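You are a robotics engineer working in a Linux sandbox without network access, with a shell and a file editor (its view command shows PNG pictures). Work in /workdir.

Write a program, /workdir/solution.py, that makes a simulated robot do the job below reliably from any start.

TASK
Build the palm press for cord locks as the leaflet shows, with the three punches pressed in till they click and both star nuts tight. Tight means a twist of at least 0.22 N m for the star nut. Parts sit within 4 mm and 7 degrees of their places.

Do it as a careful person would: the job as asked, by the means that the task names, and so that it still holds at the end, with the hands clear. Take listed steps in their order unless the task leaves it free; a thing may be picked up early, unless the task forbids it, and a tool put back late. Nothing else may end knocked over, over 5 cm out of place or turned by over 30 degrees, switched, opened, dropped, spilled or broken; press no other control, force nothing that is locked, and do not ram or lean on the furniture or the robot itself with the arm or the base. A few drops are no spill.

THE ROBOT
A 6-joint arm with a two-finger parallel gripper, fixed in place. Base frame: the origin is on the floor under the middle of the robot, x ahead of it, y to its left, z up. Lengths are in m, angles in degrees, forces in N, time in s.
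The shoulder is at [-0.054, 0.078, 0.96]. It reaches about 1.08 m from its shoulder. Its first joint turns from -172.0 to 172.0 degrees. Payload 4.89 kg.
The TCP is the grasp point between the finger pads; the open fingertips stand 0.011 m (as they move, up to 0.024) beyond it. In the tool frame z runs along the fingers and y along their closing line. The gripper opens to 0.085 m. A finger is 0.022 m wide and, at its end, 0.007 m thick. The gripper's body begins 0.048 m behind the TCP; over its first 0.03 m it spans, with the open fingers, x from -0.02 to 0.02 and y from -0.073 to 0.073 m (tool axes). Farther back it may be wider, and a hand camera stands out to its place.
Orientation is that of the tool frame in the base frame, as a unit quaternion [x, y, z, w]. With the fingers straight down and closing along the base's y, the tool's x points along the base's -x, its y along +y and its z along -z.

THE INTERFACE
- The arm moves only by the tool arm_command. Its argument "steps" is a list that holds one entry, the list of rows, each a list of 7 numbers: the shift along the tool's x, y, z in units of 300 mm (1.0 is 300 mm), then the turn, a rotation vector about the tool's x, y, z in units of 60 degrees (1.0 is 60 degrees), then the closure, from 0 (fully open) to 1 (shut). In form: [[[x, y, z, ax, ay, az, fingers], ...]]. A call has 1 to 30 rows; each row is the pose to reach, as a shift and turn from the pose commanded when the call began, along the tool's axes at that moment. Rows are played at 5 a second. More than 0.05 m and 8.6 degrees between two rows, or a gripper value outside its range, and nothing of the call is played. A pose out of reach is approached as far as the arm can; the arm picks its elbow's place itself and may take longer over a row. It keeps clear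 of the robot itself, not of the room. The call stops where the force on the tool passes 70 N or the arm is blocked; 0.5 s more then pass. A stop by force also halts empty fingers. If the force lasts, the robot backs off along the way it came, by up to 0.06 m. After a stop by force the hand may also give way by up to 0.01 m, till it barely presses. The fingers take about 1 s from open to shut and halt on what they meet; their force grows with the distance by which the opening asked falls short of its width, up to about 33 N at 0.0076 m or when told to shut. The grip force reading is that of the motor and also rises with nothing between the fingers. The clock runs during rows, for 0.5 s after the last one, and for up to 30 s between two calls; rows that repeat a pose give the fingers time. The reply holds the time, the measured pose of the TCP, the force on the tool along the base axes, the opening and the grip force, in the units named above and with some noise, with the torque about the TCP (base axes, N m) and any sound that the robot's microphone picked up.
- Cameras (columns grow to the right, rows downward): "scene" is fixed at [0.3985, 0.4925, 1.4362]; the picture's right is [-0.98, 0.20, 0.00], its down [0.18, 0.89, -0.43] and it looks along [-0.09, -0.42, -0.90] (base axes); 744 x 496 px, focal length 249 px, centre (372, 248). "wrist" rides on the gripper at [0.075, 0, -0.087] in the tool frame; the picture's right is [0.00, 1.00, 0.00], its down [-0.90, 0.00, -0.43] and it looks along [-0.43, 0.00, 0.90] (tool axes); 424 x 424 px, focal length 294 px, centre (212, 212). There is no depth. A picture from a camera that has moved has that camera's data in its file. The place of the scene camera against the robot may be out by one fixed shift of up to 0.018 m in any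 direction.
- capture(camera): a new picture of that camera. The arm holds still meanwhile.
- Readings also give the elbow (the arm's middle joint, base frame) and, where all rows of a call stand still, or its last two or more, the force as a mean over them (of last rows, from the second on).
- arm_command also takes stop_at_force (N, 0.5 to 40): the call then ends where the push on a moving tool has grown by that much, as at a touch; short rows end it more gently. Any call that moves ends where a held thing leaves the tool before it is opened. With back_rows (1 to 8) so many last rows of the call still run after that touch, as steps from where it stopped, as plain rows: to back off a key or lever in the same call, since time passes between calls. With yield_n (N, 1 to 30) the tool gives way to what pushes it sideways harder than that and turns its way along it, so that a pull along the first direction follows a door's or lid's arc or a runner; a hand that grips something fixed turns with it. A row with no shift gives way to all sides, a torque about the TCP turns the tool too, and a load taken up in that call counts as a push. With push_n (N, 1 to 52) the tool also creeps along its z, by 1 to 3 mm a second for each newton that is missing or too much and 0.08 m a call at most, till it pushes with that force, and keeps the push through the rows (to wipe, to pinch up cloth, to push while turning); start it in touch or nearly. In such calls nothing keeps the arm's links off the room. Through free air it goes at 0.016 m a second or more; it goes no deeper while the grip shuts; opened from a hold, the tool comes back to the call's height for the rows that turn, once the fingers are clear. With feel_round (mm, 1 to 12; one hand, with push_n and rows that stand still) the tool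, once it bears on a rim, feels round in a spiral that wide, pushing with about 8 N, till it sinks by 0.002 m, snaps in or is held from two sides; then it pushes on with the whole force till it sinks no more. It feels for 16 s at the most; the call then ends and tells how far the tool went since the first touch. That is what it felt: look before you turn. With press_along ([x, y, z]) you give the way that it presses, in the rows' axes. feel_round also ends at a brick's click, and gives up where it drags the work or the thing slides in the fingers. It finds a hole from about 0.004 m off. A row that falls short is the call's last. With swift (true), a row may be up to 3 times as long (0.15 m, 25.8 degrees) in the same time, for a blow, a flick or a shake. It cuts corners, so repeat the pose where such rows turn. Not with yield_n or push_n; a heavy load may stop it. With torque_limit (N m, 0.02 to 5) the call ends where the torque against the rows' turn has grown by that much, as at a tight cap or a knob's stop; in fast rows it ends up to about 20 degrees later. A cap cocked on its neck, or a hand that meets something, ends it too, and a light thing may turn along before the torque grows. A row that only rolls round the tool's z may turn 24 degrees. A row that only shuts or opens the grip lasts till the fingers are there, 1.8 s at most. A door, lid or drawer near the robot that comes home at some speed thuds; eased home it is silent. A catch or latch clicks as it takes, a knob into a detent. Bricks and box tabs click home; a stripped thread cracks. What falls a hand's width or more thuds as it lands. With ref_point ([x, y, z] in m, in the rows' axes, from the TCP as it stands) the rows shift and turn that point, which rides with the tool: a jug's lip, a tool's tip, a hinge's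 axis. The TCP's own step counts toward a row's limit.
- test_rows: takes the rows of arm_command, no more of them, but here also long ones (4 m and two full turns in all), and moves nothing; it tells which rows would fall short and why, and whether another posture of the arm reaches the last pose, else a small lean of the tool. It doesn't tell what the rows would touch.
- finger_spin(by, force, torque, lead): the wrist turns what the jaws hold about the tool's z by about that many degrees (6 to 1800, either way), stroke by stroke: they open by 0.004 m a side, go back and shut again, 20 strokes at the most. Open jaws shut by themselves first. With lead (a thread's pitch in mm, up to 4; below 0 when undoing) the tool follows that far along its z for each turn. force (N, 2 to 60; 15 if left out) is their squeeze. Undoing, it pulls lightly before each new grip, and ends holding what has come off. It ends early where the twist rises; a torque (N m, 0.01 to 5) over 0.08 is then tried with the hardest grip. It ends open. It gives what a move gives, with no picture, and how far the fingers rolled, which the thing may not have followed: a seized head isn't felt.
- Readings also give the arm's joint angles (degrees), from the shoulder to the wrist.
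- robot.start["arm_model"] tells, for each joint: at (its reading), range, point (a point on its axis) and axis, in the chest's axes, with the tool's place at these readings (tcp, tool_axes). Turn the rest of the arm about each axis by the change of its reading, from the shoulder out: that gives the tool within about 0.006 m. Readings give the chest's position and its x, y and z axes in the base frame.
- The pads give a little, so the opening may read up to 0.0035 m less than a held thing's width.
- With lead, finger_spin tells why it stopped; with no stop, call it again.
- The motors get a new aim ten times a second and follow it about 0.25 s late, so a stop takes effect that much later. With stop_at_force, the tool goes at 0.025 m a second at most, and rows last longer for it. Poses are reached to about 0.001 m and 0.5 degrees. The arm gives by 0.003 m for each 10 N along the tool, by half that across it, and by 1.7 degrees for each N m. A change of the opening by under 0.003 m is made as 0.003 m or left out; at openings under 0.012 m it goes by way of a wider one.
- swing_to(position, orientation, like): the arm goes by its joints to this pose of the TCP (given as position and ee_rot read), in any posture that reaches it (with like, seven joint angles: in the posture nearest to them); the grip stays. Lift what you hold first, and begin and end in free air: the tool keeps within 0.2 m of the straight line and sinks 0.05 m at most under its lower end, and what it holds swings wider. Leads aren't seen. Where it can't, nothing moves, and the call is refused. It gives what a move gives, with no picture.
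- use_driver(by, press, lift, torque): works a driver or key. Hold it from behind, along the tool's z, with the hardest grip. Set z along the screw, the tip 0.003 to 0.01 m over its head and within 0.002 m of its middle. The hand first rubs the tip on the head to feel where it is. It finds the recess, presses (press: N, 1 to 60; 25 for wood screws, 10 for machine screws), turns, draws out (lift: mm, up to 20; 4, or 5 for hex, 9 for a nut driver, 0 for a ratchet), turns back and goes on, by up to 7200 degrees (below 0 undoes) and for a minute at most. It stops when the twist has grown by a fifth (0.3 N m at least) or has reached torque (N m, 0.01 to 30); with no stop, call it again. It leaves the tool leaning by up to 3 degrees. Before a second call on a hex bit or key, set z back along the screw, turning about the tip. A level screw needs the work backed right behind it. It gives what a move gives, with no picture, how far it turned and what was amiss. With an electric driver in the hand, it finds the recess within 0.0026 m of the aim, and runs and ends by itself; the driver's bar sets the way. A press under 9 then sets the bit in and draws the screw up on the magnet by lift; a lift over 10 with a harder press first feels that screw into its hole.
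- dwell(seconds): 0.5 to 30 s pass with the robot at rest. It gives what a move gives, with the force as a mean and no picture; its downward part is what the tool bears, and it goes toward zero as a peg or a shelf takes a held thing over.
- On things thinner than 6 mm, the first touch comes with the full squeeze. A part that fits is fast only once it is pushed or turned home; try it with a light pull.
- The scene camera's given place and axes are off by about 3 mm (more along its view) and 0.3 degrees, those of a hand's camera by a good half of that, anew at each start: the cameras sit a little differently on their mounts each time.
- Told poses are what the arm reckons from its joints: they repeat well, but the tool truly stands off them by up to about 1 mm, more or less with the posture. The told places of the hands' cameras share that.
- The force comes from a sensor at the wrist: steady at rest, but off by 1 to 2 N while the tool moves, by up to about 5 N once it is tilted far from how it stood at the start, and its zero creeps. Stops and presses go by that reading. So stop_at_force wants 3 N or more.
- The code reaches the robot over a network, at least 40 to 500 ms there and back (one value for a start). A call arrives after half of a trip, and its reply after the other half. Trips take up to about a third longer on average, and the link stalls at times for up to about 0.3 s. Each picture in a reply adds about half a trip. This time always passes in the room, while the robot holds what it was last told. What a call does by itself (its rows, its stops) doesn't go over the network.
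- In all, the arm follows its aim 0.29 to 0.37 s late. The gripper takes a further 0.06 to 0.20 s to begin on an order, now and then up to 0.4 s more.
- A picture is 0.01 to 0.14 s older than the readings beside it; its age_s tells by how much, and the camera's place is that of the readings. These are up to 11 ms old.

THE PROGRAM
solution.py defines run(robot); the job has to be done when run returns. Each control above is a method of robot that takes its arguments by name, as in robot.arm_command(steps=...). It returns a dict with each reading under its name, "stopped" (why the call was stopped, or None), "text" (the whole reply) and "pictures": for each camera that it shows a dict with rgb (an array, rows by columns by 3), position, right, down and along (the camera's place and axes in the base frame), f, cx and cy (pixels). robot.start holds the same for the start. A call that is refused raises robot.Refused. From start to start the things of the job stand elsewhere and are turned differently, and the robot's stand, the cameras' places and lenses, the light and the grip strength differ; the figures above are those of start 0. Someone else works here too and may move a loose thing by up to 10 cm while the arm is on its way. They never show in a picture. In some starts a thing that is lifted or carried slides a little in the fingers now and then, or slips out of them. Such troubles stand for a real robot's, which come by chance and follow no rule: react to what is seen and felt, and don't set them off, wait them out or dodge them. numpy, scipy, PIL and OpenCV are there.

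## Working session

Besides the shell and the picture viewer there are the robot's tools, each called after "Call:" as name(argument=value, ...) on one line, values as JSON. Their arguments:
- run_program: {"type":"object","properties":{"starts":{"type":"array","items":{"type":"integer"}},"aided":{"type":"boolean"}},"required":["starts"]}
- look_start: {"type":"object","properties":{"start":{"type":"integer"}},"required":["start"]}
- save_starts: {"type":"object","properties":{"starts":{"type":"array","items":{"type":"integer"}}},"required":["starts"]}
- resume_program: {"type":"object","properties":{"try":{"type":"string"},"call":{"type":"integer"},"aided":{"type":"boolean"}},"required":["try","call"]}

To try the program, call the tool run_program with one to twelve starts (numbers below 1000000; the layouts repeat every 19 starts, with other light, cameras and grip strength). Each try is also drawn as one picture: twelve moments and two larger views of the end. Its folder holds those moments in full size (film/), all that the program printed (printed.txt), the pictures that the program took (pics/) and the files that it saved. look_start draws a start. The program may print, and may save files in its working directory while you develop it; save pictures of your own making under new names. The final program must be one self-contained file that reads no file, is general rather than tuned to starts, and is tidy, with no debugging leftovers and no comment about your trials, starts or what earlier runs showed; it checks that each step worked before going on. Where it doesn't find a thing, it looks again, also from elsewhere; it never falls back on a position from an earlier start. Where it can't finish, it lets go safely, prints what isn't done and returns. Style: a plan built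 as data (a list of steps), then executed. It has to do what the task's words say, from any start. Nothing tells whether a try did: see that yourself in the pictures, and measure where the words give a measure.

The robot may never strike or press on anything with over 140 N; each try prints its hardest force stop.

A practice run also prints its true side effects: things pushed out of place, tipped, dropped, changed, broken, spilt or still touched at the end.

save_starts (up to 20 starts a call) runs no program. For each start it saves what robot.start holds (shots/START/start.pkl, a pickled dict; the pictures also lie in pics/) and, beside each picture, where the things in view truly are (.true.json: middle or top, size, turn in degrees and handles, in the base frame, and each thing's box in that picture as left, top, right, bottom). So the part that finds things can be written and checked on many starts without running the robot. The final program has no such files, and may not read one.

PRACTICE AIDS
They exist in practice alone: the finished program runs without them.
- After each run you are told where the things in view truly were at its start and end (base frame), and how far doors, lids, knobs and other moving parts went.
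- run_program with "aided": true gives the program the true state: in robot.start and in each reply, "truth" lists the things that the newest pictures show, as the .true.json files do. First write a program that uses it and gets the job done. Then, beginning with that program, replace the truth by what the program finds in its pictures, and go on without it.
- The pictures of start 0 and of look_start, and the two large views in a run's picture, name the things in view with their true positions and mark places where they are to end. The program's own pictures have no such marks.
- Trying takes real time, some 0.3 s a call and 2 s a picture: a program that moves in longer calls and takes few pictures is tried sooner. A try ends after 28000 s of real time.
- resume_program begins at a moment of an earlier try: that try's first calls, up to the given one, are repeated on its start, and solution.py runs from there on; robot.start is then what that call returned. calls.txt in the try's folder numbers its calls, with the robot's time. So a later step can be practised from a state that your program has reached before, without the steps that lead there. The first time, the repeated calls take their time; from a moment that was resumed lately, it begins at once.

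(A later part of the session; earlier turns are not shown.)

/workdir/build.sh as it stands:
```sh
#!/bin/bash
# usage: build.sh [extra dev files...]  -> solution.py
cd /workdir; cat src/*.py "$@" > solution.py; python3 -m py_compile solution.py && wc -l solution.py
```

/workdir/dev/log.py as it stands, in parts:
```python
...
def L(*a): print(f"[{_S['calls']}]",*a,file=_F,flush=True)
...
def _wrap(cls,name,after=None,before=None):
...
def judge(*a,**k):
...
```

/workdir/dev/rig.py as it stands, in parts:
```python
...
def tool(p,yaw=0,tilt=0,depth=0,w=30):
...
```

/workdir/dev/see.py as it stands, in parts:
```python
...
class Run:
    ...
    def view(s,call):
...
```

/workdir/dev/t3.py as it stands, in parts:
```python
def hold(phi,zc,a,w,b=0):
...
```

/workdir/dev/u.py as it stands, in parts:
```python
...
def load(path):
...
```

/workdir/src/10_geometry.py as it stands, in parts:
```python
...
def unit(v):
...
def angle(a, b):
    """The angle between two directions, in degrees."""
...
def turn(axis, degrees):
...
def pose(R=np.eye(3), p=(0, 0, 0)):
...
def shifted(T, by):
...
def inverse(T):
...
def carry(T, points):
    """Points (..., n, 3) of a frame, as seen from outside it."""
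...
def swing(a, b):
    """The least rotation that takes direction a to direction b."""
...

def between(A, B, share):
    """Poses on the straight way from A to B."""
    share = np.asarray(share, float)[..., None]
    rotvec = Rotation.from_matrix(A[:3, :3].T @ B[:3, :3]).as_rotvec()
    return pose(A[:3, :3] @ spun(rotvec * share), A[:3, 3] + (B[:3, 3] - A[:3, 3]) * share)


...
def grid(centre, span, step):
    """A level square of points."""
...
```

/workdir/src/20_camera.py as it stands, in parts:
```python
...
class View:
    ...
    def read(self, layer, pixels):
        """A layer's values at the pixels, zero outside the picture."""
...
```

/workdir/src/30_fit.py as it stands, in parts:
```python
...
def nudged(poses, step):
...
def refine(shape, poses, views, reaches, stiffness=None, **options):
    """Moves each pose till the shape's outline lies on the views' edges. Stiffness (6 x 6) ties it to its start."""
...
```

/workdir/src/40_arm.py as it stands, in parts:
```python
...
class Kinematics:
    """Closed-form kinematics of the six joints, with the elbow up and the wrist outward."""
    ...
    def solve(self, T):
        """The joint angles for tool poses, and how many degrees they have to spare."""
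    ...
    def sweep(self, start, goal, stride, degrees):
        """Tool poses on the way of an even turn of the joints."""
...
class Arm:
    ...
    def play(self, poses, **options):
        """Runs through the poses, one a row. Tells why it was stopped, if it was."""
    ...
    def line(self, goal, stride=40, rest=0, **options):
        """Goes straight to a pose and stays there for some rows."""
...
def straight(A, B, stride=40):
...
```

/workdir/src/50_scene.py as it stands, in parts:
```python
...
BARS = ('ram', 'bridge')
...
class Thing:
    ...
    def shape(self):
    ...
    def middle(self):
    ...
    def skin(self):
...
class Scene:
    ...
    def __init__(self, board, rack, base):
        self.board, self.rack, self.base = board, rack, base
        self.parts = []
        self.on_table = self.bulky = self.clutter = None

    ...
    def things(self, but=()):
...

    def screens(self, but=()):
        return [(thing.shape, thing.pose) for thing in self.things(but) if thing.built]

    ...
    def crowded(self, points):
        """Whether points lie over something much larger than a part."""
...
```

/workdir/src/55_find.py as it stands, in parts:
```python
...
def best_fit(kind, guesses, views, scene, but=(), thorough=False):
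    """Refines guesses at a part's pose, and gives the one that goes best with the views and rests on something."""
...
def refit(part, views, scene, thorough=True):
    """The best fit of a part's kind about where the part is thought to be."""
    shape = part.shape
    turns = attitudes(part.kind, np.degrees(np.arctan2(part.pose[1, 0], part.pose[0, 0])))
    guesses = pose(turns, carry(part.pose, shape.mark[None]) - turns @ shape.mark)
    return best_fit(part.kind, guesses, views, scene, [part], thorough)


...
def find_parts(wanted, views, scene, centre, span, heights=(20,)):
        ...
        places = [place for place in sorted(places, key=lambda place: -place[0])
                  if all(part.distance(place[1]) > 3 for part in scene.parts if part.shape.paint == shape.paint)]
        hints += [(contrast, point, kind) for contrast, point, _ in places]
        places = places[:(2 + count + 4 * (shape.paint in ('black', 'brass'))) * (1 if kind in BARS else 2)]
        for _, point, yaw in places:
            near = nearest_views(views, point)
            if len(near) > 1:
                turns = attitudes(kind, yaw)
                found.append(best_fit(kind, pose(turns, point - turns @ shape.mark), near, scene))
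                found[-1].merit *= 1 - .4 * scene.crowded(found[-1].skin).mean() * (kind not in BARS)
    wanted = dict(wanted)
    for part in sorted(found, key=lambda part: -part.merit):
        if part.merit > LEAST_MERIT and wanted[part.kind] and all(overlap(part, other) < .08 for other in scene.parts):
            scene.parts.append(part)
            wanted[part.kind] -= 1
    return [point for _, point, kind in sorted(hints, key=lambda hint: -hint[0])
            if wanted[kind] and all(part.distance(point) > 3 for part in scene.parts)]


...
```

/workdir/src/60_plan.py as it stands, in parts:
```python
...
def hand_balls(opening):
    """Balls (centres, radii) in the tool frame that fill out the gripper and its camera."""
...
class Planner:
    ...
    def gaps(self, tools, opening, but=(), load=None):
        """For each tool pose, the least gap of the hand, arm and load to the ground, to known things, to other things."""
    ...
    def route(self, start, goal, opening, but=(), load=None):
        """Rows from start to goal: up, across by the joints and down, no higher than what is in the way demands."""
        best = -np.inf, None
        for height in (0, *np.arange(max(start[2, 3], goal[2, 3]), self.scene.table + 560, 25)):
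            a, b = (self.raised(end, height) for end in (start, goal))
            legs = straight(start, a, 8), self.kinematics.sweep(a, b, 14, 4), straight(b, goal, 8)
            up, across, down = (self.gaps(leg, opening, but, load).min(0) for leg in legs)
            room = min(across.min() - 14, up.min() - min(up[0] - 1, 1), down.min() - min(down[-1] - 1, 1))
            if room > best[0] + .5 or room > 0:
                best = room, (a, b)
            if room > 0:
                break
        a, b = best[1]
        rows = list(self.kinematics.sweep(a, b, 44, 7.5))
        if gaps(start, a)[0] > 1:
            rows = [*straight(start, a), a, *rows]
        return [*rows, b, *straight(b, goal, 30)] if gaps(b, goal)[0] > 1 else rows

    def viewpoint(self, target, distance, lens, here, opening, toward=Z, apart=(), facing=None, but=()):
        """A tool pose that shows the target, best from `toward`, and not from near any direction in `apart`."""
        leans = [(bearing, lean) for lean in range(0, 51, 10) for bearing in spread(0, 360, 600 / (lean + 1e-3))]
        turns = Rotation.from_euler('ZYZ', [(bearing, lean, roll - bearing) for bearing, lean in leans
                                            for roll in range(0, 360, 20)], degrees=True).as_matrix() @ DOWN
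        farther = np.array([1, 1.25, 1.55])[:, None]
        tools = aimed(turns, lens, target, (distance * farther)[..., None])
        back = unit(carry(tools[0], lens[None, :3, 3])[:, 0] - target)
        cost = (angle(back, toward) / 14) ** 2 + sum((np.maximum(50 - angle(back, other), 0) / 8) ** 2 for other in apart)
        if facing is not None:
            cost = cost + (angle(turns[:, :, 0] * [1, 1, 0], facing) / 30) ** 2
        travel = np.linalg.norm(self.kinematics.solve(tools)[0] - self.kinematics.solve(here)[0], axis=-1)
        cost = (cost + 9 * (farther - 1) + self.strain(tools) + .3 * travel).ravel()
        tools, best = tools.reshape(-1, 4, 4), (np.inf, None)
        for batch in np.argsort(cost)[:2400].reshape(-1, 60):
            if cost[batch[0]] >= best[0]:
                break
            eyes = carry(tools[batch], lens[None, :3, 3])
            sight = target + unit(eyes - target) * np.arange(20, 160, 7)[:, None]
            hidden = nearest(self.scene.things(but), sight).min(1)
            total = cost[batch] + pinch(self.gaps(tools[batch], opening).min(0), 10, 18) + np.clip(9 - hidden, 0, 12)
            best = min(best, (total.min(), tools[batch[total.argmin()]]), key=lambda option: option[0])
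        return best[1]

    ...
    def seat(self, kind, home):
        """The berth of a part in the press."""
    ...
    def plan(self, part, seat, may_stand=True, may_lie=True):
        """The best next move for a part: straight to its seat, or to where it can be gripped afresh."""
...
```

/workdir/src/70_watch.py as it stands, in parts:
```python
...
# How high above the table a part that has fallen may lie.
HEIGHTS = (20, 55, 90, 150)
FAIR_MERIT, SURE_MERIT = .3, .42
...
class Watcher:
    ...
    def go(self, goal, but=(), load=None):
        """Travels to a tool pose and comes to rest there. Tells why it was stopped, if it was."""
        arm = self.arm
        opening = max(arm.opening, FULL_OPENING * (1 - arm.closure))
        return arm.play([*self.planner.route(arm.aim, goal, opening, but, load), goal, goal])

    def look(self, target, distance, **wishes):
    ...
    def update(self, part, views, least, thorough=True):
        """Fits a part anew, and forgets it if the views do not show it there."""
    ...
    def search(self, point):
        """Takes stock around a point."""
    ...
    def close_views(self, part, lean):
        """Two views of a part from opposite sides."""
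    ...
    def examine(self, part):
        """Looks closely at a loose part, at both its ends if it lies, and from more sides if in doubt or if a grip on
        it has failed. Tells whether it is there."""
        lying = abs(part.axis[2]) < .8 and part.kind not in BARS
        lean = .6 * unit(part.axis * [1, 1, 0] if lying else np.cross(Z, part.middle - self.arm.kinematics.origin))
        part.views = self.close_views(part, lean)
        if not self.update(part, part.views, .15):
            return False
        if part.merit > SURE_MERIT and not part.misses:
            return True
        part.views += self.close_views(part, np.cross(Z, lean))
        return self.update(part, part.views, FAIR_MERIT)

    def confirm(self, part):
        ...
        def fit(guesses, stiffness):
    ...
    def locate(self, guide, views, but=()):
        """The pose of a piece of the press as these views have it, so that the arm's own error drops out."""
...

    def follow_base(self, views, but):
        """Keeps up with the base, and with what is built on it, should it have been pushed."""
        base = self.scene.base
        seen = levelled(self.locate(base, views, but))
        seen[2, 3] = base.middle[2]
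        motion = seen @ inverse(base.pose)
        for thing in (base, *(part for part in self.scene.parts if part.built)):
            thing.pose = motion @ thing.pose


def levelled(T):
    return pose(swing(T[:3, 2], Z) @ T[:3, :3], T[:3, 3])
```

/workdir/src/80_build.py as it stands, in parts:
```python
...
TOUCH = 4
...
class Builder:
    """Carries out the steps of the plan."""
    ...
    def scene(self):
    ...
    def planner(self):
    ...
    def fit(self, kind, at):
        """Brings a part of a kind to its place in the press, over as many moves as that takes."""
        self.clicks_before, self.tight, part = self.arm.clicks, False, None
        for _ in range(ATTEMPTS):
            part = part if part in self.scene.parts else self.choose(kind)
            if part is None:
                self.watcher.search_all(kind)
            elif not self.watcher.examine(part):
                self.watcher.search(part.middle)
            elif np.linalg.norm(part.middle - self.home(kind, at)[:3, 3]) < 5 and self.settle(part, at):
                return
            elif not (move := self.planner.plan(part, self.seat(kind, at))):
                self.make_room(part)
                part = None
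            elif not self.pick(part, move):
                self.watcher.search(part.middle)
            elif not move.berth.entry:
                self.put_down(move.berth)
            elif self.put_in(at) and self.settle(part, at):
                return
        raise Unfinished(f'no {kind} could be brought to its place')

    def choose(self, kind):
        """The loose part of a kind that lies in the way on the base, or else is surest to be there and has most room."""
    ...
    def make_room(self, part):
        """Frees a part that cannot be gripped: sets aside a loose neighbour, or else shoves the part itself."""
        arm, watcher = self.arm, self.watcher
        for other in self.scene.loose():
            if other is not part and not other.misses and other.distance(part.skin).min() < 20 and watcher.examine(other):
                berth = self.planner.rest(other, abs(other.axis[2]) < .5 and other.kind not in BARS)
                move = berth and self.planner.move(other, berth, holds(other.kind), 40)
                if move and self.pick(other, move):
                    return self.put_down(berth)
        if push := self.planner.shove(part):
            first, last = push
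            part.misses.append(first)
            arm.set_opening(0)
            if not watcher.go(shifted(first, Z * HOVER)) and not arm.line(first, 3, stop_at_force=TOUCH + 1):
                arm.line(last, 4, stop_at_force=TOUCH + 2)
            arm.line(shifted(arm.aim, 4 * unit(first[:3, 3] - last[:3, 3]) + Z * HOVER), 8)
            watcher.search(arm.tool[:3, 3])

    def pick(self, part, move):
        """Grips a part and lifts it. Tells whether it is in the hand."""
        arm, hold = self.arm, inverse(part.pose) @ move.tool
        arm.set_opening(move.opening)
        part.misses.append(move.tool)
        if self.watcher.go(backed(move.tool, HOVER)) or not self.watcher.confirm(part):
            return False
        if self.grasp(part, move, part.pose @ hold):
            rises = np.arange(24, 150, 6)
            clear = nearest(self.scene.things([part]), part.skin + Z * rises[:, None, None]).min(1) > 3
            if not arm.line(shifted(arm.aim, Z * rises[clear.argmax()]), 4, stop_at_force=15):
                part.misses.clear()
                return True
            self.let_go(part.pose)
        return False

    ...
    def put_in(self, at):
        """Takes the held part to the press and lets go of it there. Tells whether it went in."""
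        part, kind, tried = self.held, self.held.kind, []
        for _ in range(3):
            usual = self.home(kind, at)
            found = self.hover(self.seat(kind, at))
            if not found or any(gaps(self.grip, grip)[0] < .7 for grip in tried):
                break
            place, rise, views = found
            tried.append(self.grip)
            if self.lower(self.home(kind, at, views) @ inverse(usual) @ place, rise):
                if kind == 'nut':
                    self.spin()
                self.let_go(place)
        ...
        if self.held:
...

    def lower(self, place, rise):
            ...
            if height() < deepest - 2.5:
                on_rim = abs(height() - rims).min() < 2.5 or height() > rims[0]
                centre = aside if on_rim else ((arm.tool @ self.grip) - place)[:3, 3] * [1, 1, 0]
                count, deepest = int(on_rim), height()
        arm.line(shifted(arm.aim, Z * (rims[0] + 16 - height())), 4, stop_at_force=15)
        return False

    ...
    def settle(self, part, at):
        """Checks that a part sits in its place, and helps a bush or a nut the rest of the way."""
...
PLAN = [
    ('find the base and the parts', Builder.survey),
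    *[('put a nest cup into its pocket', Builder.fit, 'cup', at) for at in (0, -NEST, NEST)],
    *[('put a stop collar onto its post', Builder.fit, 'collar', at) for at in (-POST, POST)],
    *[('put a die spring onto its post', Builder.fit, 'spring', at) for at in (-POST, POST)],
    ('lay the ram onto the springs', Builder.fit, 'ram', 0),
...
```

```bash
cd /workdir && cp -r src /tmp/src_v21 && python3 - <<'E'
import re
def sub(f,a,b):
    s=open(f).read(); assert s.count(a)==1,(f,a,s.count(a)); open(f,'w').write(s.replace(a,b))
P='src/60_plan.py'
sub(P,"""        a, b = best[1]
        rows = list(self.kinematics.sweep(a, b, 44, 7.5))
        if gaps(start, a)[0] > 1:
            rows = [*straight(start, a), a, *rows]
        return [*rows, b, *straight(b, goal, 30)] if gaps(b, goal)[0] > 1 else rows
""","""        a, b = best[1]
        stride = 44 if load is None else 30
        rows = list(self.kinematics.sweep(a, b, stride, 7.5))
        if gaps(start, a)[0] > 1:
            rows = [*straight(start, a, stride), a, *rows]
        return [*rows, b, *straight(b, goal, 30)] if gaps(b, goal)[0] > 1 else rows

    def low_route(self, start, goal, opening, but, load):
        \"\"\"A route that carries a load low over the table and climbs only where it has to.\"\"\"
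        way = self.kinematics.sweep(start, goal, 14, 4)
        heights = carry(way, np.r_[load, hand_balls(round(opening))[0]])[..., 2].min(1) - self.scene.table
        saved, stops = 100, [start, goal]
        for height in (50, 75, 100):
            low = shifted(way, Z * (height - heights[:, None]))
            clear = (self.gaps(low, opening, but, load).min(0) > 16) & (self.kinematics.solve(low)[1] > 0)
            count = np.cumprod(clear).sum()
            if count * (heights[-1] - height) > saved:
                saved, stops = count * (heights[-1] - height), [start, low[count - 1], goal]
        return [row for a, b in zip(stops, stops[1:]) for row in self.route(a, b, opening, but, load)]
""")
W='src/70_watch.py'
sub(W,"""        return arm.play([*self.planner.route(arm.aim, goal, opening, but, load), goal, goal])
""","""        route = self.planner.route if load is None else self.planner.low_route
        return arm.play([*route(arm.aim, goal, opening, but, load), goal, goal])
""")
sub(W,"HEIGHTS = (20, 55, 90, 150)","HEIGHTS = (20, 55, 90, 132)")
sub(W,"""    def follow_base(self, views, but):
        \"\"\"Keeps up with the base, and with what is built on it, should it have been pushed.\"\"\"
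        base = self.scene.base
        seen = levelled(self.locate(base, views, but))
        seen[2, 3] = base.middle[2]
        motion = seen @ inverse(base.pose)
        for thing in (base, *(part for part in self.scene.parts if part.built)):
            thing.pose = motion @ thing.pose
""","""    def follow_base(self, views, but=()):
        \"\"\"Keeps up with the base, should it have been nudged.\"\"\"
        self.scene.move_press(self.locate(self.scene.base, views, but))

    def check_base(self):
        \"\"\"Finds the base anew after a mishap, which may have pushed it well aside.\"\"\"
        base = self.scene.base
        views = self.look_around(base.middle + Z * 40, 320, .5 * np.array([X, Y, -unit(X + Y)]), self.scene.things())
        if len(views) > 1:
            guesses = base.pose @ pose(turn(Z, np.arange(-24, 25, 8))[:, None], grid(np.zeros(3), 30, 15).reshape(-1, 3))
            poses = refine(base.shape, guesses.reshape(-1, 4, 4), views, (10, 8, 6, 4, 3, 2), np.diag([0, 0, 1e3, 1e8, 1e8, 0]))
            poses = np.array([base.pose, *poses])
            self.scene.move_press(poses[judge(base.shape, poses, views)[1].argmax()])
            self.follow_base(views)
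""")
sub(W,"""

def levelled(T):
    return pose(swing(T[:3, 2], Z) @ T[:3, :3], T[:3, 3])
""","")
sub('src/10_geometry.py',"""def between(A, B, share):""","""def levelled(T):
    return pose(swing(T[:3, 2], Z) @ T[:3, :3], T[:3, 3])


def between(A, B, share):""")
S='src/50_scene.py'
sub(S,"""    def screens(self, but=()):""","""    def move_press(self, seen):
        \"\"\"Slides the base over the board to where it was seen, with all that is built on it.\"\"\"
        motion = shifted(levelled(seen), Z * (self.base.middle[2] - seen[2, 3])) @ inverse(self.base.pose)
        for thing in (self.base, *(part for part in self.parts if part.built)):
            thing.pose = motion @ thing.pose

    def screens(self, but=()):""")
sub(S,"""        self.parts = []
""","""        self.parts, self.phantoms = [], []
""")
F='src/55_find.py'
sub(F,"""    return best_fit(part.kind, guesses, views, scene, [part], thorough)
""","""    fit = best_fit(part.kind, guesses, views, scene, [part], thorough)
    if part.kind in BARS and fit.merit < .65:
        slid = best_fit(part.kind, fit.pose @ pose(p=X * np.arange(-120, 121, 4)[:, None]), views, scene, [part], True)
        return slid if slid.merit > fit.merit else fit
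    return fit
""")
sub(F,"""                found.append(best_fit(kind, pose(turns, point - turns @ shape.mark), near, scene))
                found[-1].merit *= 1 - .4 * scene.crowded(found[-1].skin).mean() * (kind not in BARS)
""","""                part = best_fit(kind, pose(turns, point - turns @ shape.mark), near, scene)
                part.merit *= 1 - .4 * scene.crowded(part.skin).mean() * (kind not in BARS)
                part.merit *= .8 ** sum(np.linalg.norm(part.middle - spot) < 15 for spot in scene.phantoms[-12:])
                found.append(part)
""")
sub(W,"""        part.views = self.close_views(part, lean)
        if not self.update(part, part.views, .15):
            return False
        if part.merit > SURE_MERIT and not part.misses:
            return True
        part.views += self.close_views(part, np.cross(Z, lean))
        return self.update(part, part.views, FAIR_MERIT)
""","""        part.views, expected = self.close_views(part, lean), part.middle
        if self.update(part, part.views, .15) and (part.merit < SURE_MERIT or part.misses):
            part.views += self.close_views(part, np.cross(Z, lean))
            self.update(part, part.views, FAIR_MERIT)
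        if part not in self.scene.parts:
            self.scene.phantoms.append(expected)
        return part in self.scene.parts
""")
B='src/80_build.py'
sub(B,"""            elif self.put_in(at) and self.settle(part, at):
                return
""","""            elif self.put_in(at) and self.settle(part, at):
                return
            else:
                self.watcher.check_base()
""")
sub(B,"""                arm.line(last, 4, stop_at_force=TOUCH + 2)
""","""                arm.line(last, 4, stop_at_force=12)
""")
sub(B,"""            watcher.search(arm.tool[:3, 3])
""","""            watcher.search(arm.tool[:3, 3])
            watcher.check_base()
""")
sub(B,"""                on_rim = abs(height() - rims).min() < 2.5 or height() > rims[0]
""","""                on_rim = abs(height() - rims).min() < 2.5 or height() > rims[0]
                if kind == 'bridge' and not on_rim:
                    break
""")
sub(B,"Z * (rims[0] + 16 - height())), 4, stop_at_force=15)","Z * (rims[0] + 24 - height())), 4, stop_at_force=15)")
sub(B,"any(gaps(self.grip, grip)[0] < .7 for grip in tried)","any(max(gaps(self.grip, grip)) < .7 for grip in tried)")
E
cd dev; export OMP_NUM_THREADS=1 OPENBLAS_NUM_THREADS=1; cat > tbase.py <<'E'
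from see import *
R=Run('021_start107')
class W(Watcher):
    def __init__(s,sc,vs): s.scene=sc; s.vs=vs
    def look_around(s,*a): return s.vs
for calls in ([432,434,436],[447,450,452],[504,507,509],[550,552,554],[572,574,576],[681,683,685]):
    calls=[min(R.V,key=lambda c:abs(c-k)) for k in calls]
    sc=R.scene(420); vs=[R.view(c) for c in calls]; t=time.time(); b=sc.base.pose.copy(); W(sc,vs).check_base(); T=sc.base.pose
    print(calls,T[:3,3]-b[:3,3],np.degrees(np.arctan2(T[1,0],T[0,0])).round(2),judge(sc.base.shape,np.array([b,T]),vs)[0],round(time.time()-t,1))
sc=R.scene(420); br=[p for p in sc.parts if p.kind=='bridge'][0]; br.pose=[r for r in R.rec if r[0]=='refit' and 440 in r[3]][0][2]
for calls in ([447,450,452],[454,457]):
    t=time.time(); f=refit(br,[R.view(c) for c in calls],sc); print(f.middle,f.merit,time.time()-t)
E
python3 tbase.py
```

```text
[432, 434, 436] [ 0.15 -0.11  0.  ] 90.04 [0.39 0.39] 6.0
[447, 450, 452] [ 0.22  0.21 -0.  ] 89.98 [0.49 0.5 ] 5.2
[504, 507, 509] [0.12 0.31 0.  ] 90.03 [0.48 0.5 ] 5.5
[550, 552, 554] [ 1.84 -1.08  0.  ] 88.92 [0.32 0.57] 5.4
[572, 574, 576] [ 1.93 -1.05  0.  ] 88.96 [0.27 0.6 ] 4.9
[681, 683, 685] [-28.89   3.44   0.  ] 74.03 [0.13 0.41] 5.8
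[707.83 340.17 773.45] 0.8939203235058699 24.389861822128296
[713.67 248.88 798.96] 0.23784492570175003 16.112388849258423
```

```bash
cd /workdir && python3 - <<'E'
def sub(f,a,b):
    s=open(f).read(); assert s.count(a)==1,(f,a,s.count(a)); open(f,'w').write(s.replace(a,b))
sub('src/55_find.py',"""    if part.kind in BARS and fit.merit < .65:
        slid = best_fit(part.kind, fit.pose @ pose(p=X * np.arange(-120, 121, 4)[:, None]), views, scene, [part], True)
        return slid if slid.merit > fit.merit else fit
""","""    if part.kind in BARS and fit.merit < .55:
        slid = best_fit(part.kind, part.pose @ pose(p=X * np.arange(-120, 121, 6)[:, None]), views, scene, [part])
        return max(fit, slid, key=lambda option: option.merit)
""")
E
cd dev; export OMP_NUM_THREADS=1 OPENBLAS_NUM_THREADS=1; sed -i 's/^for calls in (\[432.*/for calls in ():/' tbase.py; python3 tbase.py; cat > troute.py <<'E'
from see import *
for run in sys.argv[1:]:
    R=Run(run); st=pickle.load(open(R.d+'/start.pkl','rb')); K=Kinematics(st)
    held=[r for r in R.rec if r[0]=='held']; conf=[r for r in R.rec if r[0]=='confirm']
    for h in held:
        c=[x for x in conf if x[3][0]<h[3][0]][-1]; sc=R.scene(h[3][0]); P=Planner(sc,K)
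        part=min((p for p in sc.parts if p.kind==h[1] and not p.built),key=lambda p:np.linalg.norm(p.middle-c[2][:3,3]))
        goal=R.V[h[3][0]][2]; grip=inverse(goal)@h[2]; start=shifted(c[2]@inverse(grip),Z*(24 if h[1]!='rod' else 30)); load=carry(grip,part.shape.skin[::4]); op=R.V[h[3][0]][3]
        t=time.time(); rows=np.array(P.low_route(start,goal,op,[part],load)); t=time.time()-t
        print(h[1],f'{t:.1f}s',len(rows),(carry(rows,load)[...,2].min(1)-sc.table).round().astype(int).tolist(),'gap',P.gaps(rows,op,[part],load).min().round(1),'step',gaps(rows[1:],rows[:-1])[0].max().round(),gaps(rows[1:],rows[:-1])[1].max().round(1))
E
python3 troute.py 020_start91 020_start88
```

```text
[707.82 340.16 773.46] 0.8941283181805947 15.844439268112183
[707.92 339.96 773.26] 0.8519164843195766 10.71137523651123
cup 0.1s 28 [61, 88, 115, 142, 168, 168, 169, 169, 169, 169, 169, 169, 169, 169, 169, 169, 169, 169, 169, 169, 169, 168, 168, 143, 118, 93, 68, 43] gap 16.4 step 27.0 7.5
cup 0.1s 28 [61, 88, 115, 142, 169, 169, 170, 171, 172, 173, 174, 174, 174, 175, 174, 174, 174, 173, 172, 171, 170, 169, 169, 144, 119, 94, 69, 44] gap 9.8 step 27.0 7.5
cup 0.1s 29 [61, 88, 115, 142, 170, 170, 171, 173, 174, 175, 176, 176, 177, 177, 177, 177, 177, 176, 175, 174, 173, 171, 169, 169, 144, 119, 94, 69, 44] gap 9.0 step 27.0 7.1
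collar 0.1s 19 [37, 41, 44, 47, 50, 80, 109, 139, 168, 168, 169, 169, 170, 170, 170, 169, 169, 169, 168] gap 17.6 step 30.0 7.1
collar 0.1s 18 [39, 45, 50, 55, 60, 65, 70, 75, 98, 121, 144, 167, 167, 168, 168, 168, 168, 167] gap 14.9 step 23.0 7.3
spring 0.1s 21 [41, 46, 51, 55, 60, 64, 68, 72, 75, 98, 122, 145, 168, 168, 169, 170, 171, 171, 170, 169, 168] gap 17.1 step 30.0 6.3
spring 0.1s 22 [62, 91, 120, 150, 179, 208, 208, 198, 189, 180, 171, 164, 158, 155, 154, 156, 161, 168, 179, 193, 193, 168] gap 17.7 step 29.0 7.3
ram 0.1s 11 [49, 65, 82, 100, 123, 145, 168, 168, 168, 168, 168] gap 15.1 step 28.0 0.4
bush 0.1s 18 [35, 37, 40, 42, 44, 46, 48, 50, 79, 109, 138, 168, 168, 168, 168, 168, 168, 168] gap 16.3 step 29.0 7.3
bush 0.5s 68 [52, 80, 108, 136, 164, 192, 220, 248, 276, 304, 332, 360, 387, 415, 415, 430, 444, 456, 467, 477, 485, 492, 497, 500, 502, 503, 503, 502, 499, 496, 492, 486, 480, 473, 465, 458, 449, 441, 432, 423, 415, 407, 399, 391, 385, 379, 374, 370, 367, 366, 365, 366, 368, 372, 377, 377, 347, 318, 289, 260, 231, 202, 172, 143, 114, 85, 56, 27] gap -274.0 step 30.0 6.6
bush 0.2s 49 [63, 92, 121, 150, 179, 208, 237, 266, 266, 267, 266, 265, 262, 258, 253, 247, 241, 234, 228, 220, 213, 206, 199, 192, 185, 179, 174, 169, 164, 161, 158, 157, 157, 158, 160, 163, 168, 174, 180, 188, 198, 208, 219, 231, 245, 245, 220, 195, 170] gap -186.0 step 29.0 7.5
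bush 0.2s 49 [63, 91, 120, 148, 177, 205, 234, 262, 262, 263, 263, 261, 257, 253, 248, 242, 236, 229, 221, 214, 206, 199, 192, 184, 177, 171, 166, 160, 156, 153, 150, 149, 149, 150, 153, 157, 162, 168, 175, 183, 193, 204, 215, 228, 242, 242, 217, 192, 167] gap -186.4 step 29.0 7.6
punch 0.3s 40 [54, 82, 110, 138, 166, 194, 222, 250, 278, 306, 334, 362, 390, 390, 401, 409, 414, 417, 419, 418, 415, 411, 406, 399, 392, 385, 377, 369, 361, 354, 354, 326, 298, 271, 243, 215, 187, 160, 132, 104] gap -214.2 step 28.0 7.1
punch 0.5s 59 [64, 93, 122, 151, 180, 209, 238, 267, 297, 326, 355, 355, 347, 339, 332, 324, 316, 308, 300, 291, 283, 276, 268, 261, 255, 248, 243, 238, 234, 231, 228, 226, 225, 225, 226, 228, 230, 233, 238, 243, 250, 258, 267, 277, 288, 300, 313, 327, 327, 297, 267, 237, 207, 177, 147, 117, 87, 57, 27] gap -169.4 step 30.0 4.1
punch 0.4s 39 [64, 93, 122, 151, 181, 210, 239, 239, 228, 216, 204, 191, 178, 166, 154, 143, 133, 124, 116, 109, 103, 100, 97, 97, 98, 102, 107, 115, 124, 136, 149, 165, 183, 204, 204, 179, 154, 129, 104] gap -155.0 step 30.0 5.0
punch 0.4s 50 [64, 94, 124, 154, 183, 213, 243, 273, 273, 265, 257, 248, 239, 230, 222, 213, 205, 197, 190, 183, 177, 172, 167, 164, 160, 158, 157, 156, 156, 158, 161, 165, 170, 176, 183, 192, 202, 213, 225, 238, 252, 252, 224, 195, 167, 139, 111, 83, 55, 27] gap -156.2 step 30.0 6.9
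punch 0.3s 43 [64, 93, 122, 151, 180, 209, 239, 239, 230, 221, 212, 202, 193, 183, 174, 165, 157, 150, 143, 136, 130, 125, 122, 119, 117, 117, 117, 119, 122, 126, 132, 138, 146, 155, 165, 177, 189, 203, 203, 178, 153, 128, 103] gap -141.8 step 29.0 7.4
bridge 0.1s 17 [30, 34, 39, 43, 47, 51, 79, 108, 136, 165, 165, 166, 167, 168, 168, 168, 167] gap 9.7 step 29.0 6.4
nut 0.1s 15 [36, 39, 41, 43, 46, 48, 50, 79, 109, 138, 167, 167, 168, 168, 167] gap 16.8 step 30.0 6.6
nut 0.1s 18 [42, 50, 79, 108, 138, 167, 167, 167, 167, 167, 167, 167, 167, 167, 167, 167, 167, 167] gap 16.2 step 29.0 7.4
rod 0.1s 20 [41, 43, 44, 46, 48, 50, 76, 102, 129, 155, 181, 181, 181, 181, 181, 181, 181, 181, 181, 156] gap 16.6 step 27.0 7.5
cup 0.1s 28 [61, 88, 115, 142, 169, 169, 170, 170, 171, 171, 171, 171, 172, 172, 172, 171, 171, 171, 171, 170, 170, 169, 169, 144, 119, 94, 69, 44] gap 17.2 step 27.0 7.5
cup 0.1s 23 [54, 74, 94, 94, 94, 94, 94, 94, 94, 94, 94, 94, 94, 94, 94, 94, 94, 94, 94, 94, 94, 69, 44] gap 10.2 step 25.0 7.5
cup 0.1s 29 [54, 82, 111, 140, 169, 169, 171, 174, 176, 177, 179, 180, 181, 181, 181, 181, 180, 179, 178, 176, 174, 172, 169, 169, 144, 119, 94, 69, 44] gap 9.6 step 29.0 7.1
collar 0.1s 22 [54, 75, 75, 75, 76, 76, 76, 76, 75, 75, 98, 121, 144, 167, 167, 168, 169, 169, 169, 169, 168, 167] gap 16.7 step 28.0 6.5
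collar 0.1s 21 [54, 75, 75, 75, 76, 76, 76, 76, 76, 76, 76, 76, 75, 98, 121, 145, 168, 168, 168, 168, 168] gap 17.4 step 23.0 7.5
spring 0.1s 17 [39, 45, 50, 80, 109, 139, 168, 168, 169, 169, 170, 170, 170, 170, 169, 169, 168] gap 18.1 step 30.0 1.3
spring 0.1s 20 [34, 36, 38, 40, 42, 44, 45, 47, 48, 50, 80, 109, 139, 168, 168, 168, 168, 168, 168, 168] gap 16.6 step 30.0 7.4
ram 0.1s 9 [41, 50, 79, 107, 136, 165, 165, 165, 164] gap 15.0 step 29.0 0.1
bush 0.1s 18 [35, 37, 39, 41, 42, 44, 46, 48, 50, 79, 109, 138, 168, 168, 168, 168, 168, 168] gap 17.3 step 29.0 7.0
bush 0.2s 32 [49, 74, 99, 124, 124, 123, 122, 121, 121, 121, 121, 121, 122, 122, 123, 124, 126, 127, 129, 130, 131, 132, 133, 133, 134, 135, 135, 135, 108, 81, 53, 26] gap 16.8 step 27.0 7.3
bush 0.3s 54 [62, 90, 119, 148, 177, 205, 234, 263, 292, 320, 320, 314, 307, 299, 291, 282, 272, 262, 252, 242, 232, 222, 213, 204, 195, 186, 179, 172, 166, 161, 157, 154, 152, 151, 152, 154, 157, 162, 169, 177, 186, 197, 209, 223, 239, 256, 274, 294, 294, 269, 244, 219, 194, 169] gap -239.0 step 29.0 5.7
punch 0.1s 25 [54, 82, 110, 139, 167, 196, 196, 178, 161, 146, 134, 124, 118, 114, 114, 118, 124, 134, 146, 161, 179, 179, 154, 129, 104] gap -23.2 step 29.0 6.6
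punch 0.2s 29 [45, 66, 66, 58, 51, 46, 43, 42, 43, 45, 50, 76, 102, 128, 154, 154, 143, 134, 128, 124, 123, 124, 127, 133, 142, 152, 152, 127, 102] gap 16.3 step 26.0 7.4
punch 0.3s 37 [63, 92, 121, 150, 179, 208, 237, 266, 266, 260, 251, 241, 229, 217, 204, 190, 178, 166, 156, 147, 141, 137, 135, 137, 141, 148, 159, 172, 188, 207, 228, 228, 203, 178, 153, 128, 103] gap -181.2 step 29.0 7.2
bridge 0.1s 9 [56, 79, 100, 123, 145, 168, 168, 168, 168] gap 17.3 step 28.0 0.1
nut 0.1s 18 [35, 37, 39, 41, 43, 45, 46, 48, 50, 79, 109, 138, 167, 167, 167, 167, 167, 167] gap 16.6 step 29.0 7.3
nut 0.1s 14 [55, 77, 100, 123, 145, 168, 168, 170, 171, 171, 171, 171, 169, 168] gap 17.2 step 30.0 5.1
rod 0.6s 38 [57, 84, 111, 138, 166, 166, 155, 143, 131, 119, 107, 96, 85, 75, 66, 58, 50, 44, 40, 37, 36, 37, 39, 43, 50, 58, 69, 82, 96, 113, 131, 151, 151, 126, 101, 76, 51, 26] gap -124.1 step 30.0 5.9
rod 0.4s 41 [70, 100, 130, 160, 190, 220, 250, 280, 310, 340, 370, 400, 430, 460, 460, 449, 439, 429, 419, 411, 404, 398, 393, 390, 388, 387, 388, 391, 394, 400, 406, 406, 378, 351, 323, 295, 267, 240, 212, 184, 156] gap -5.8 step 30.0 7.5
```

```bash
cd /workdir && python3 - <<'E'
def sub(f,a,b):
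    s=open(f).read(); assert s.count(a)==1,(f,a,s.count(a)); open(f,'w').write(s.replace(a,b))
s=open('src/60_plan.py').read(); i=s.index('    def low_route'); j=s.index('    def viewpoint')
s=s[:i]+'''    def low_route(self, start, goal, opening, but, load):
        """A route that carries a load low over the table and climbs only where it has to."""
        way = straight(pose(goal[:3, :3], start[:3, 3]), goal, 10)
        heights = carry(way, np.r_[load, hand_balls(round(opening))[0]])[..., 2].min(1) - self.scene.table
        routes = [self.route(start, goal, opening, but, load)]
        for height in (50, 75, 100):
            low = shifted(way, Z * (height - heights[:, None]))
            clear = (self.gaps(low, opening, but, load).min(0) > 16) & (self.kinematics.solve(low)[1] > 0)
            for via in low[:-1][clear[:-1] & ~clear[1:]][:1]:
                routes.append(self.route(start, via, opening, but, load) + self.route(via, goal, opening, but, load))
        return min(routes, key=lambda rows: (carry(np.array(rows), load)[..., 2].min(1) - self.scene.table).sum())

'''+s[j:]
open('src/60_plan.py','w').write(s)
E
cd dev; export OMP_NUM_THREADS=1 OPENBLAS_NUM_THREADS=1; cat > troute.py <<'E'
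from see import *
class B(Builder):
    def __init__(s,sc,P): s.watcher=type('W',(),dict(scene=sc,planner=P))
for run in sys.argv[1:]:
    R=Run(run); st=pickle.load(open(R.d+'/start.pkl','rb')); K=Kinematics(st)
    for f in sorted(glob.glob(R.d+'/state*.pkl')):
        step=PLAN[pickle.load(open(f,'rb'))['step']]
        if step[1] is not Builder.fit: continue
        sc=R.scene(int(f[-8:-4])); P=Planner(sc,K); b=B(sc,P); kind,at=step[2:]; part=b.choose(kind); m=part and P.plan(part,b.seat(kind,at))
        if not m: continue
        grip=inverse(m.tool)@part.pose; load=carry(grip,part.shape.skin[::4]); op=m.hold.width; start=shifted(m.tool,Z*26); goal=shifted(m.place,Z*(m.berth.entry+17))@inverse(grip)
        t=time.time(); rows=np.array(P.low_route(start,goal,op,[part],load)); t=time.time()-t
        print(kind,f'{t:.1f}s',' '.join(map(str,((carry(rows,load)[...,2].min(1)-sc.table)/10).round().astype(int))),'| gap',P.gaps(rows,op,[part],load).min().round(1),'spare',K.solve(rows)[1].min().round())
E
python3 troute.py 020_start91 020_start88
```

```text
cup 0.4s 4 4 4 5 5 5 5 6 6 6 6 7 7 7 7 8 10 12 15 15 15 15 15 15 12 10 7 4 | gap 5.8 spare 24.0
cup 0.5s 4 4 4 5 5 5 5 6 6 6 6 6 7 7 7 7 8 10 12 15 18 18 18 18 18 18 18 18 18 18 15 12 10 7 4 | gap 4.0 spare 42.0
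cup 0.4s 4 4 4 4 4 4 4 4 4 4 4 4 4 4 4 4 4 4 4 5 5 5 5 5 5 5 5 5 5 5 5 5 8 10 12 15 18 18 18 18 18 18 18 15 12 10 7 4 | gap 3.0 spare 34.0
collar 0.2s 4 4 4 4 4 4 4 4 5 5 5 5 5 8 11 14 17 17 17 17 17 17 17 17 17 | gap 17.6 spare 47.0
collar 0.2s 4 4 4 4 4 4 4 4 4 4 4 4 4 4 4 4 4 4 4 4 4 4 4 4 5 5 5 5 5 5 5 5 5 5 5 5 8 11 14 17 17 17 17 17 17 17 | gap 16.4 spare 5.0
spring 0.2s 4 4 4 4 4 4 5 5 5 5 5 5 8 11 14 17 17 17 17 17 17 17 17 17 17 | gap 17.7 spare 48.0
spring 0.1s 6 9 12 14 17 17 17 16 16 15 15 15 14 14 14 14 14 15 15 15 15 16 16 17 17 17 17 17 17 17 17 17 | gap 17.7 spare -3.0
ram 0.2s 4 5 8 11 14 17 17 17 17 17 17 | gap 17.5 spare 35.0
bush 0.2s 4 4 4 4 4 4 4 4 5 5 5 5 8 11 14 17 17 17 17 17 | gap 17.6 spare 28.0
bush 0.3s 5 8 11 14 17 19 22 25 28 28 27 26 25 24 24 23 23 23 23 23 23 24 24 25 26 26 27 28 29 30 30 31 31 31 31 31 31 31 28 25 22 19 17 14 11 8 5 3 | gap -225.5 spare -12.0
punch 0.5s 5 8 10 13 16 16 14 13 11 10 10 9 9 9 9 10 11 12 13 14 15 15 13 10 | gap -4.9 spare 19.0
punch 0.6s 6 9 12 15 18 21 21 20 19 18 18 17 17 17 17 17 17 18 18 19 19 20 21 21 22 23 23 23 24 24 24 24 21 18 16 13 11 8 5 3 | gap -72.7 spare 30.0
punch 0.3s 6 9 12 15 18 21 23 26 26 26 26 26 26 27 27 28 29 30 31 32 34 35 36 38 39 40 42 43 44 45 46 46 47 47 47 48 47 47 47 46 45 44 43 41 40 38 36 34 32 29 29 26 23 20 17 14 11 9 6 3 | gap -110.7 spare -31.0
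bridge 0.2s 3 3 3 4 4 4 4 5 5 5 5 8 11 14 17 17 17 17 17 17 | gap 17.4 spare 45.0
nut 0.2s 4 4 4 4 4 5 5 5 5 8 11 14 17 17 17 17 17 | gap 17.2 spare 18.0
nut 0.2s 6 9 11 14 17 17 17 17 17 17 17 17 17 | gap 13.8 spare 48.0
rod 0.3s 4 4 4 4 4 4 4 5 5 5 5 5 8 10 13 15 18 18 18 18 18 18 18 18 16 | gap 16.4 spare 26.0
cup 0.4s 4 4 5 5 6 6 6 7 7 8 8 8 9 9 9 10 10 12 15 18 18 18 18 18 18 18 18 15 12 10 7 4 | gap 5.8 spare 21.0
cup 0.3s 4 4 4 4 4 4 4 4 4 4 4 5 5 5 5 5 5 8 10 12 12 13 13 13 13 12 12 10 7 4 | gap 4.0 spare 40.0
cup 0.5s 3 3 3 3 4 4 4 4 4 4 4 5 5 5 5 5 5 8 10 12 15 18 18 18 18 18 18 18 15 12 10 7 4 | gap 10.0 spare 19.0
collar 0.2s 4 5 5 6 6 7 7 8 8 9 9 10 10 12 15 17 17 17 17 17 17 17 17 17 17 | gap 17.4 spare 25.0
collar 0.1s 4 4 5 5 5 6 6 6 7 7 7 8 10 12 14 17 17 17 17 17 | gap 14.3 spare 38.0
spring 0.2s 5 6 8 9 10 12 15 17 17 17 17 17 17 17 17 17 | gap 17.7 spare 26.0
spring 0.2s 4 4 4 4 4 4 4 5 5 5 5 5 5 5 8 11 14 17 17 17 17 | gap 17.7 spare 50.0
ram 0.2s 4 5 8 11 14 17 17 17 17 | gap 17.7 spare 43.0
bush 0.2s 5 8 10 13 15 15 15 15 16 16 16 16 16 16 16 17 17 17 17 17 17 17 17 17 16 16 16 13 11 8 5 3 | gap 16.7 spare 8.0
bush 0.3s 5 8 11 13 13 11 10 8 7 7 6 6 7 8 10 11 14 14 11 14 14 14 14 14 14 14 11 8 5 3 | gap 5.6 spare 13.0
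punch 0.3s 2 2 2 3 3 3 4 4 5 5 6 7 8 9 10 13 13 13 13 13 13 13 10 | gap 14.4 spare 25.0
punch 0.1s 5 8 11 13 13 13 12 12 12 11 11 11 11 10 10 10 10 11 11 11 11 12 12 13 13 10 | gap 16.8 spare 5.0
punch 0.6s 6 9 9 8 8 8 7 7 7 7 7 6 6 6 6 6 6 6 6 6 6 6 6 6 6 6 6 6 6 6 6 6 6 7 7 7 8 10 13 15 15 15 15 15 15 15 13 10 | gap -5.8 spare 3.0
bridge 0.4s 6 8 10 12 15 17 17 17 17 | gap 17.5 spare 42.0
nut 0.2s 4 4 4 4 4 4 4 4 5 5 5 5 5 8 11 14 17 17 17 17 17 17 | gap 17.2 spare 12.0
nut 0.2s 6 9 11 14 17 17 17 17 17 17 17 17 17 17 17 | gap 17.2 spare 31.0
rod 0.3s 5 8 11 14 17 20 23 26 29 32 35 38 38 36 34 33 31 30 30 29 29 29 30 30 31 32 33 35 36 38 39 39 36 33 31 28 25 22 19 17 14 11 8 5 3 | gap -60.0 spare 10.0
```

```bash
cd /workdir/dev; export OMP_NUM_THREADS=1 OPENBLAS_NUM_THREADS=1; sed -i 's/grip=inverse(m.tool)@part.pose/grip=inverse(m.hold.tool)/' troute.py; python3 troute.py 020_start91 020_start88 020_start76 020_start87 | grep -v "^cup\|^nut\|^collar\|^ram\|^bridge"
```

```text
spring 0.2s 4 4 4 4 4 4 5 5 5 5 5 5 8 11 14 17 17 17 17 17 17 17 17 17 17 | gap 17.7 spare 48.0
spring 0.4s 6 8 10 13 13 11 9 8 6 5 5 5 5 5 6 6 8 9 11 12 12 10 12 15 17 17 17 17 | gap 14.0 spare 27.0
bush 0.2s 4 4 4 4 4 4 4 4 5 5 5 5 8 11 14 17 17 17 17 17 | gap 17.6 spare 28.0
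bush 0.1s 5 8 10 10 10 10 9 9 8 8 8 8 7 7 7 7 7 7 7 7 7 7 7 7 7 7 7 7 7 7 8 8 8 8 9 9 9 10 10 10 8 5 3 | gap 17.0 spare 5.0
punch 0.4s 5 8 8 7 7 6 6 6 5 5 5 5 5 5 5 5 5 5 6 6 7 8 10 13 15 15 15 15 15 15 15 15 15 15 15 13 10 | gap 14.4 spare 18.0
punch 0.6s 5 6 7 8 9 10 12 15 18 18 18 18 18 18 18 18 18 18 18 18 18 18 18 18 18 15 12 9 6 3 | gap 17.2 spare 14.0
punch 0.6s 4 4 4 5 5 5 6 6 6 7 7 7 8 8 8 9 9 10 10 12 15 18 18 18 18 18 18 18 18 18 18 18 18 18 18 18 18 15 12 9 6 3 | gap 15.7 spare 30.0
rod 0.3s 4 4 4 4 4 4 4 5 5 5 5 5 8 10 13 15 18 18 18 18 18 18 18 18 16 | gap 16.4 spare 26.0
spring 0.2s 4 4 4 4 4 4 4 4 4 4 4 5 5 5 5 5 5 5 5 8 11 14 17 17 17 17 17 17 17 17 17 17 17 | gap 17.7 spare 29.0
spring 0.2s 4 4 4 4 4 4 4 5 5 5 5 5 5 5 8 11 14 17 17 17 17 | gap 17.7 spare 50.0
bush 0.2s 5 8 10 13 15 15 15 15 16 16 16 16 16 16 16 17 17 17 17 17 17 17 17 17 16 16 16 13 11 8 5 3 | gap 16.7 spare 8.0
bush 0.1s 5 8 10 13 15 15 14 13 11 11 10 9 9 9 9 10 10 11 12 14 15 15 13 10 8 5 3 | gap 16.8 spare 13.0
punch 0.4s 2 2 2 2 2 3 3 3 3 4 4 5 5 6 7 8 10 10 10 10 10 10 10 10 10 | gap 14.6 spare 23.0
punch 0.3s 5 8 8 7 7 6 5 5 4 4 4 4 4 4 4 5 5 6 7 8 10 10 10 10 10 | gap 16.8 spare 13.0
punch 0.7s 6 9 11 14 16 19 19 17 15 14 13 12 12 12 13 14 15 16 18 18 15 13 10 | gap 16.8 spare 29.0
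rod 0.1s 5 5 5 4 4 4 4 4 4 4 5 5 3 | gap 17.3 spare 14.0
spring 0.2s 4 4 4 4 5 5 5 8 11 14 17 17 17 17 17 17 | gap 16.4 spare 34.0
spring 0.2s 3 3 3 3 3 3 3 3 4 4 4 5 8 11 14 17 17 17 17 17 17 | gap 17.1 spare 31.0
bush 0.3s 5 7 10 10 9 9 9 8 8 8 7 7 7 7 6 6 6 6 6 6 5 5 5 5 5 5 5 6 6 6 6 6 6 6 7 7 7 8 8 8 9 9 10 10 10 8 5 8 8 8 8 8 8 8 5 3 | gap 11.2 spare 7.0
bush 0.2s 5 5 5 5 5 5 5 5 5 5 5 5 5 5 5 8 11 14 17 17 17 17 17 17 17 17 17 17 | gap 15.1 spare 15.0
punch 0.2s 5 8 11 11 9 8 7 6 5 5 6 6 7 8 10 13 13 13 13 13 13 13 13 13 13 10 | gap 16.7 spare 14.0
punch 0.5s 5 8 11 11 9 7 6 5 4 4 4 5 5 6 7 8 10 10 8 5 8 10 13 15 15 15 15 15 15 15 15 13 10 | gap 14.0 spare 12.0
punch 0.1s 6 9 11 14 14 12 11 10 9 9 9 9 9 9 10 11 12 13 13 10 | gap 14.7 spare 18.0
rod 0.3s 4 4 4 4 4 4 4 4 5 5 5 5 5 8 10 13 15 18 18 18 18 18 18 18 18 16 | gap 16.5 spare 14.0
spring 0.2s 4 4 4 4 4 4 4 4 5 5 5 5 5 5 8 11 14 17 17 17 17 17 17 17 17 17 17 | gap 17.7 spare 37.0
spring 0.1s 4 4 4 4 4 4 5 5 5 5 5 5 5 5 5 5 8 11 14 17 17 17 17 | gap 17.7 spare 50.0
bush 0.2s 3 4 4 4 4 4 4 4 4 4 4 4 4 4 4 4 4 4 4 4 4 4 4 5 5 5 5 5 5 5 5 5 5 8 11 14 17 17 17 17 17 | gap 17.6 spare 26.0
bush 0.2s 3 4 4 4 4 4 4 4 4 4 4 4 4 4 4 4 4 4 4 4 4 4 5 5 5 5 5 5 5 5 5 5 8 11 14 17 17 17 17 17 17 17 17 17 17 17 | gap 17.6 spare 22.0
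punch 0.3s 2 2 2 2 2 2 2 2 2 3 3 3 3 3 3 3 4 4 5 5 8 10 13 13 13 13 13 13 13 13 13 10 | gap 16.6 spare 21.0
punch 0.3s 5 8 10 13 16 16 14 13 12 11 11 10 10 9 9 9 9 10 10 11 11 12 13 14 15 15 13 10 | gap 12.0 spare 23.0
punch 0.6s 5 5 6 7 8 9 10 12 15 18 18 18 18 18 18 18 18 18 18 18 18 18 18 18 15 12 9 6 3 | gap 17.2 spare 11.0
rod 0.4s 5 7 10 10 9 9 8 8 7 7 6 6 6 6 5 5 5 5 5 4 4 4 4 4 4 4 4 4 4 4 4 4 4 4 4 5 5 8 10 13 15 18 18 18 18 18 18 18 18 16 | gap 7.3 spare 0.0
```

```bash
cd /workdir && sed -i 's/rises = np.arange(24, 150, 6)/rises = np.arange(38, 150, 6)/' src/80_build.py && cat >> dev/log.py <<'E'
_wrap(Watcher,'check_base',lambda s,r,c:L(' CHECK BASE',s.scene.base.middle-c[:3,3],f'{angle(c[:3,0],s.scene.base.pose[:3,0]):.1f}'),lambda s:s.scene.base.pose.copy())
E
./build.sh dev/log.py
```

```text
2045 solution.py
```

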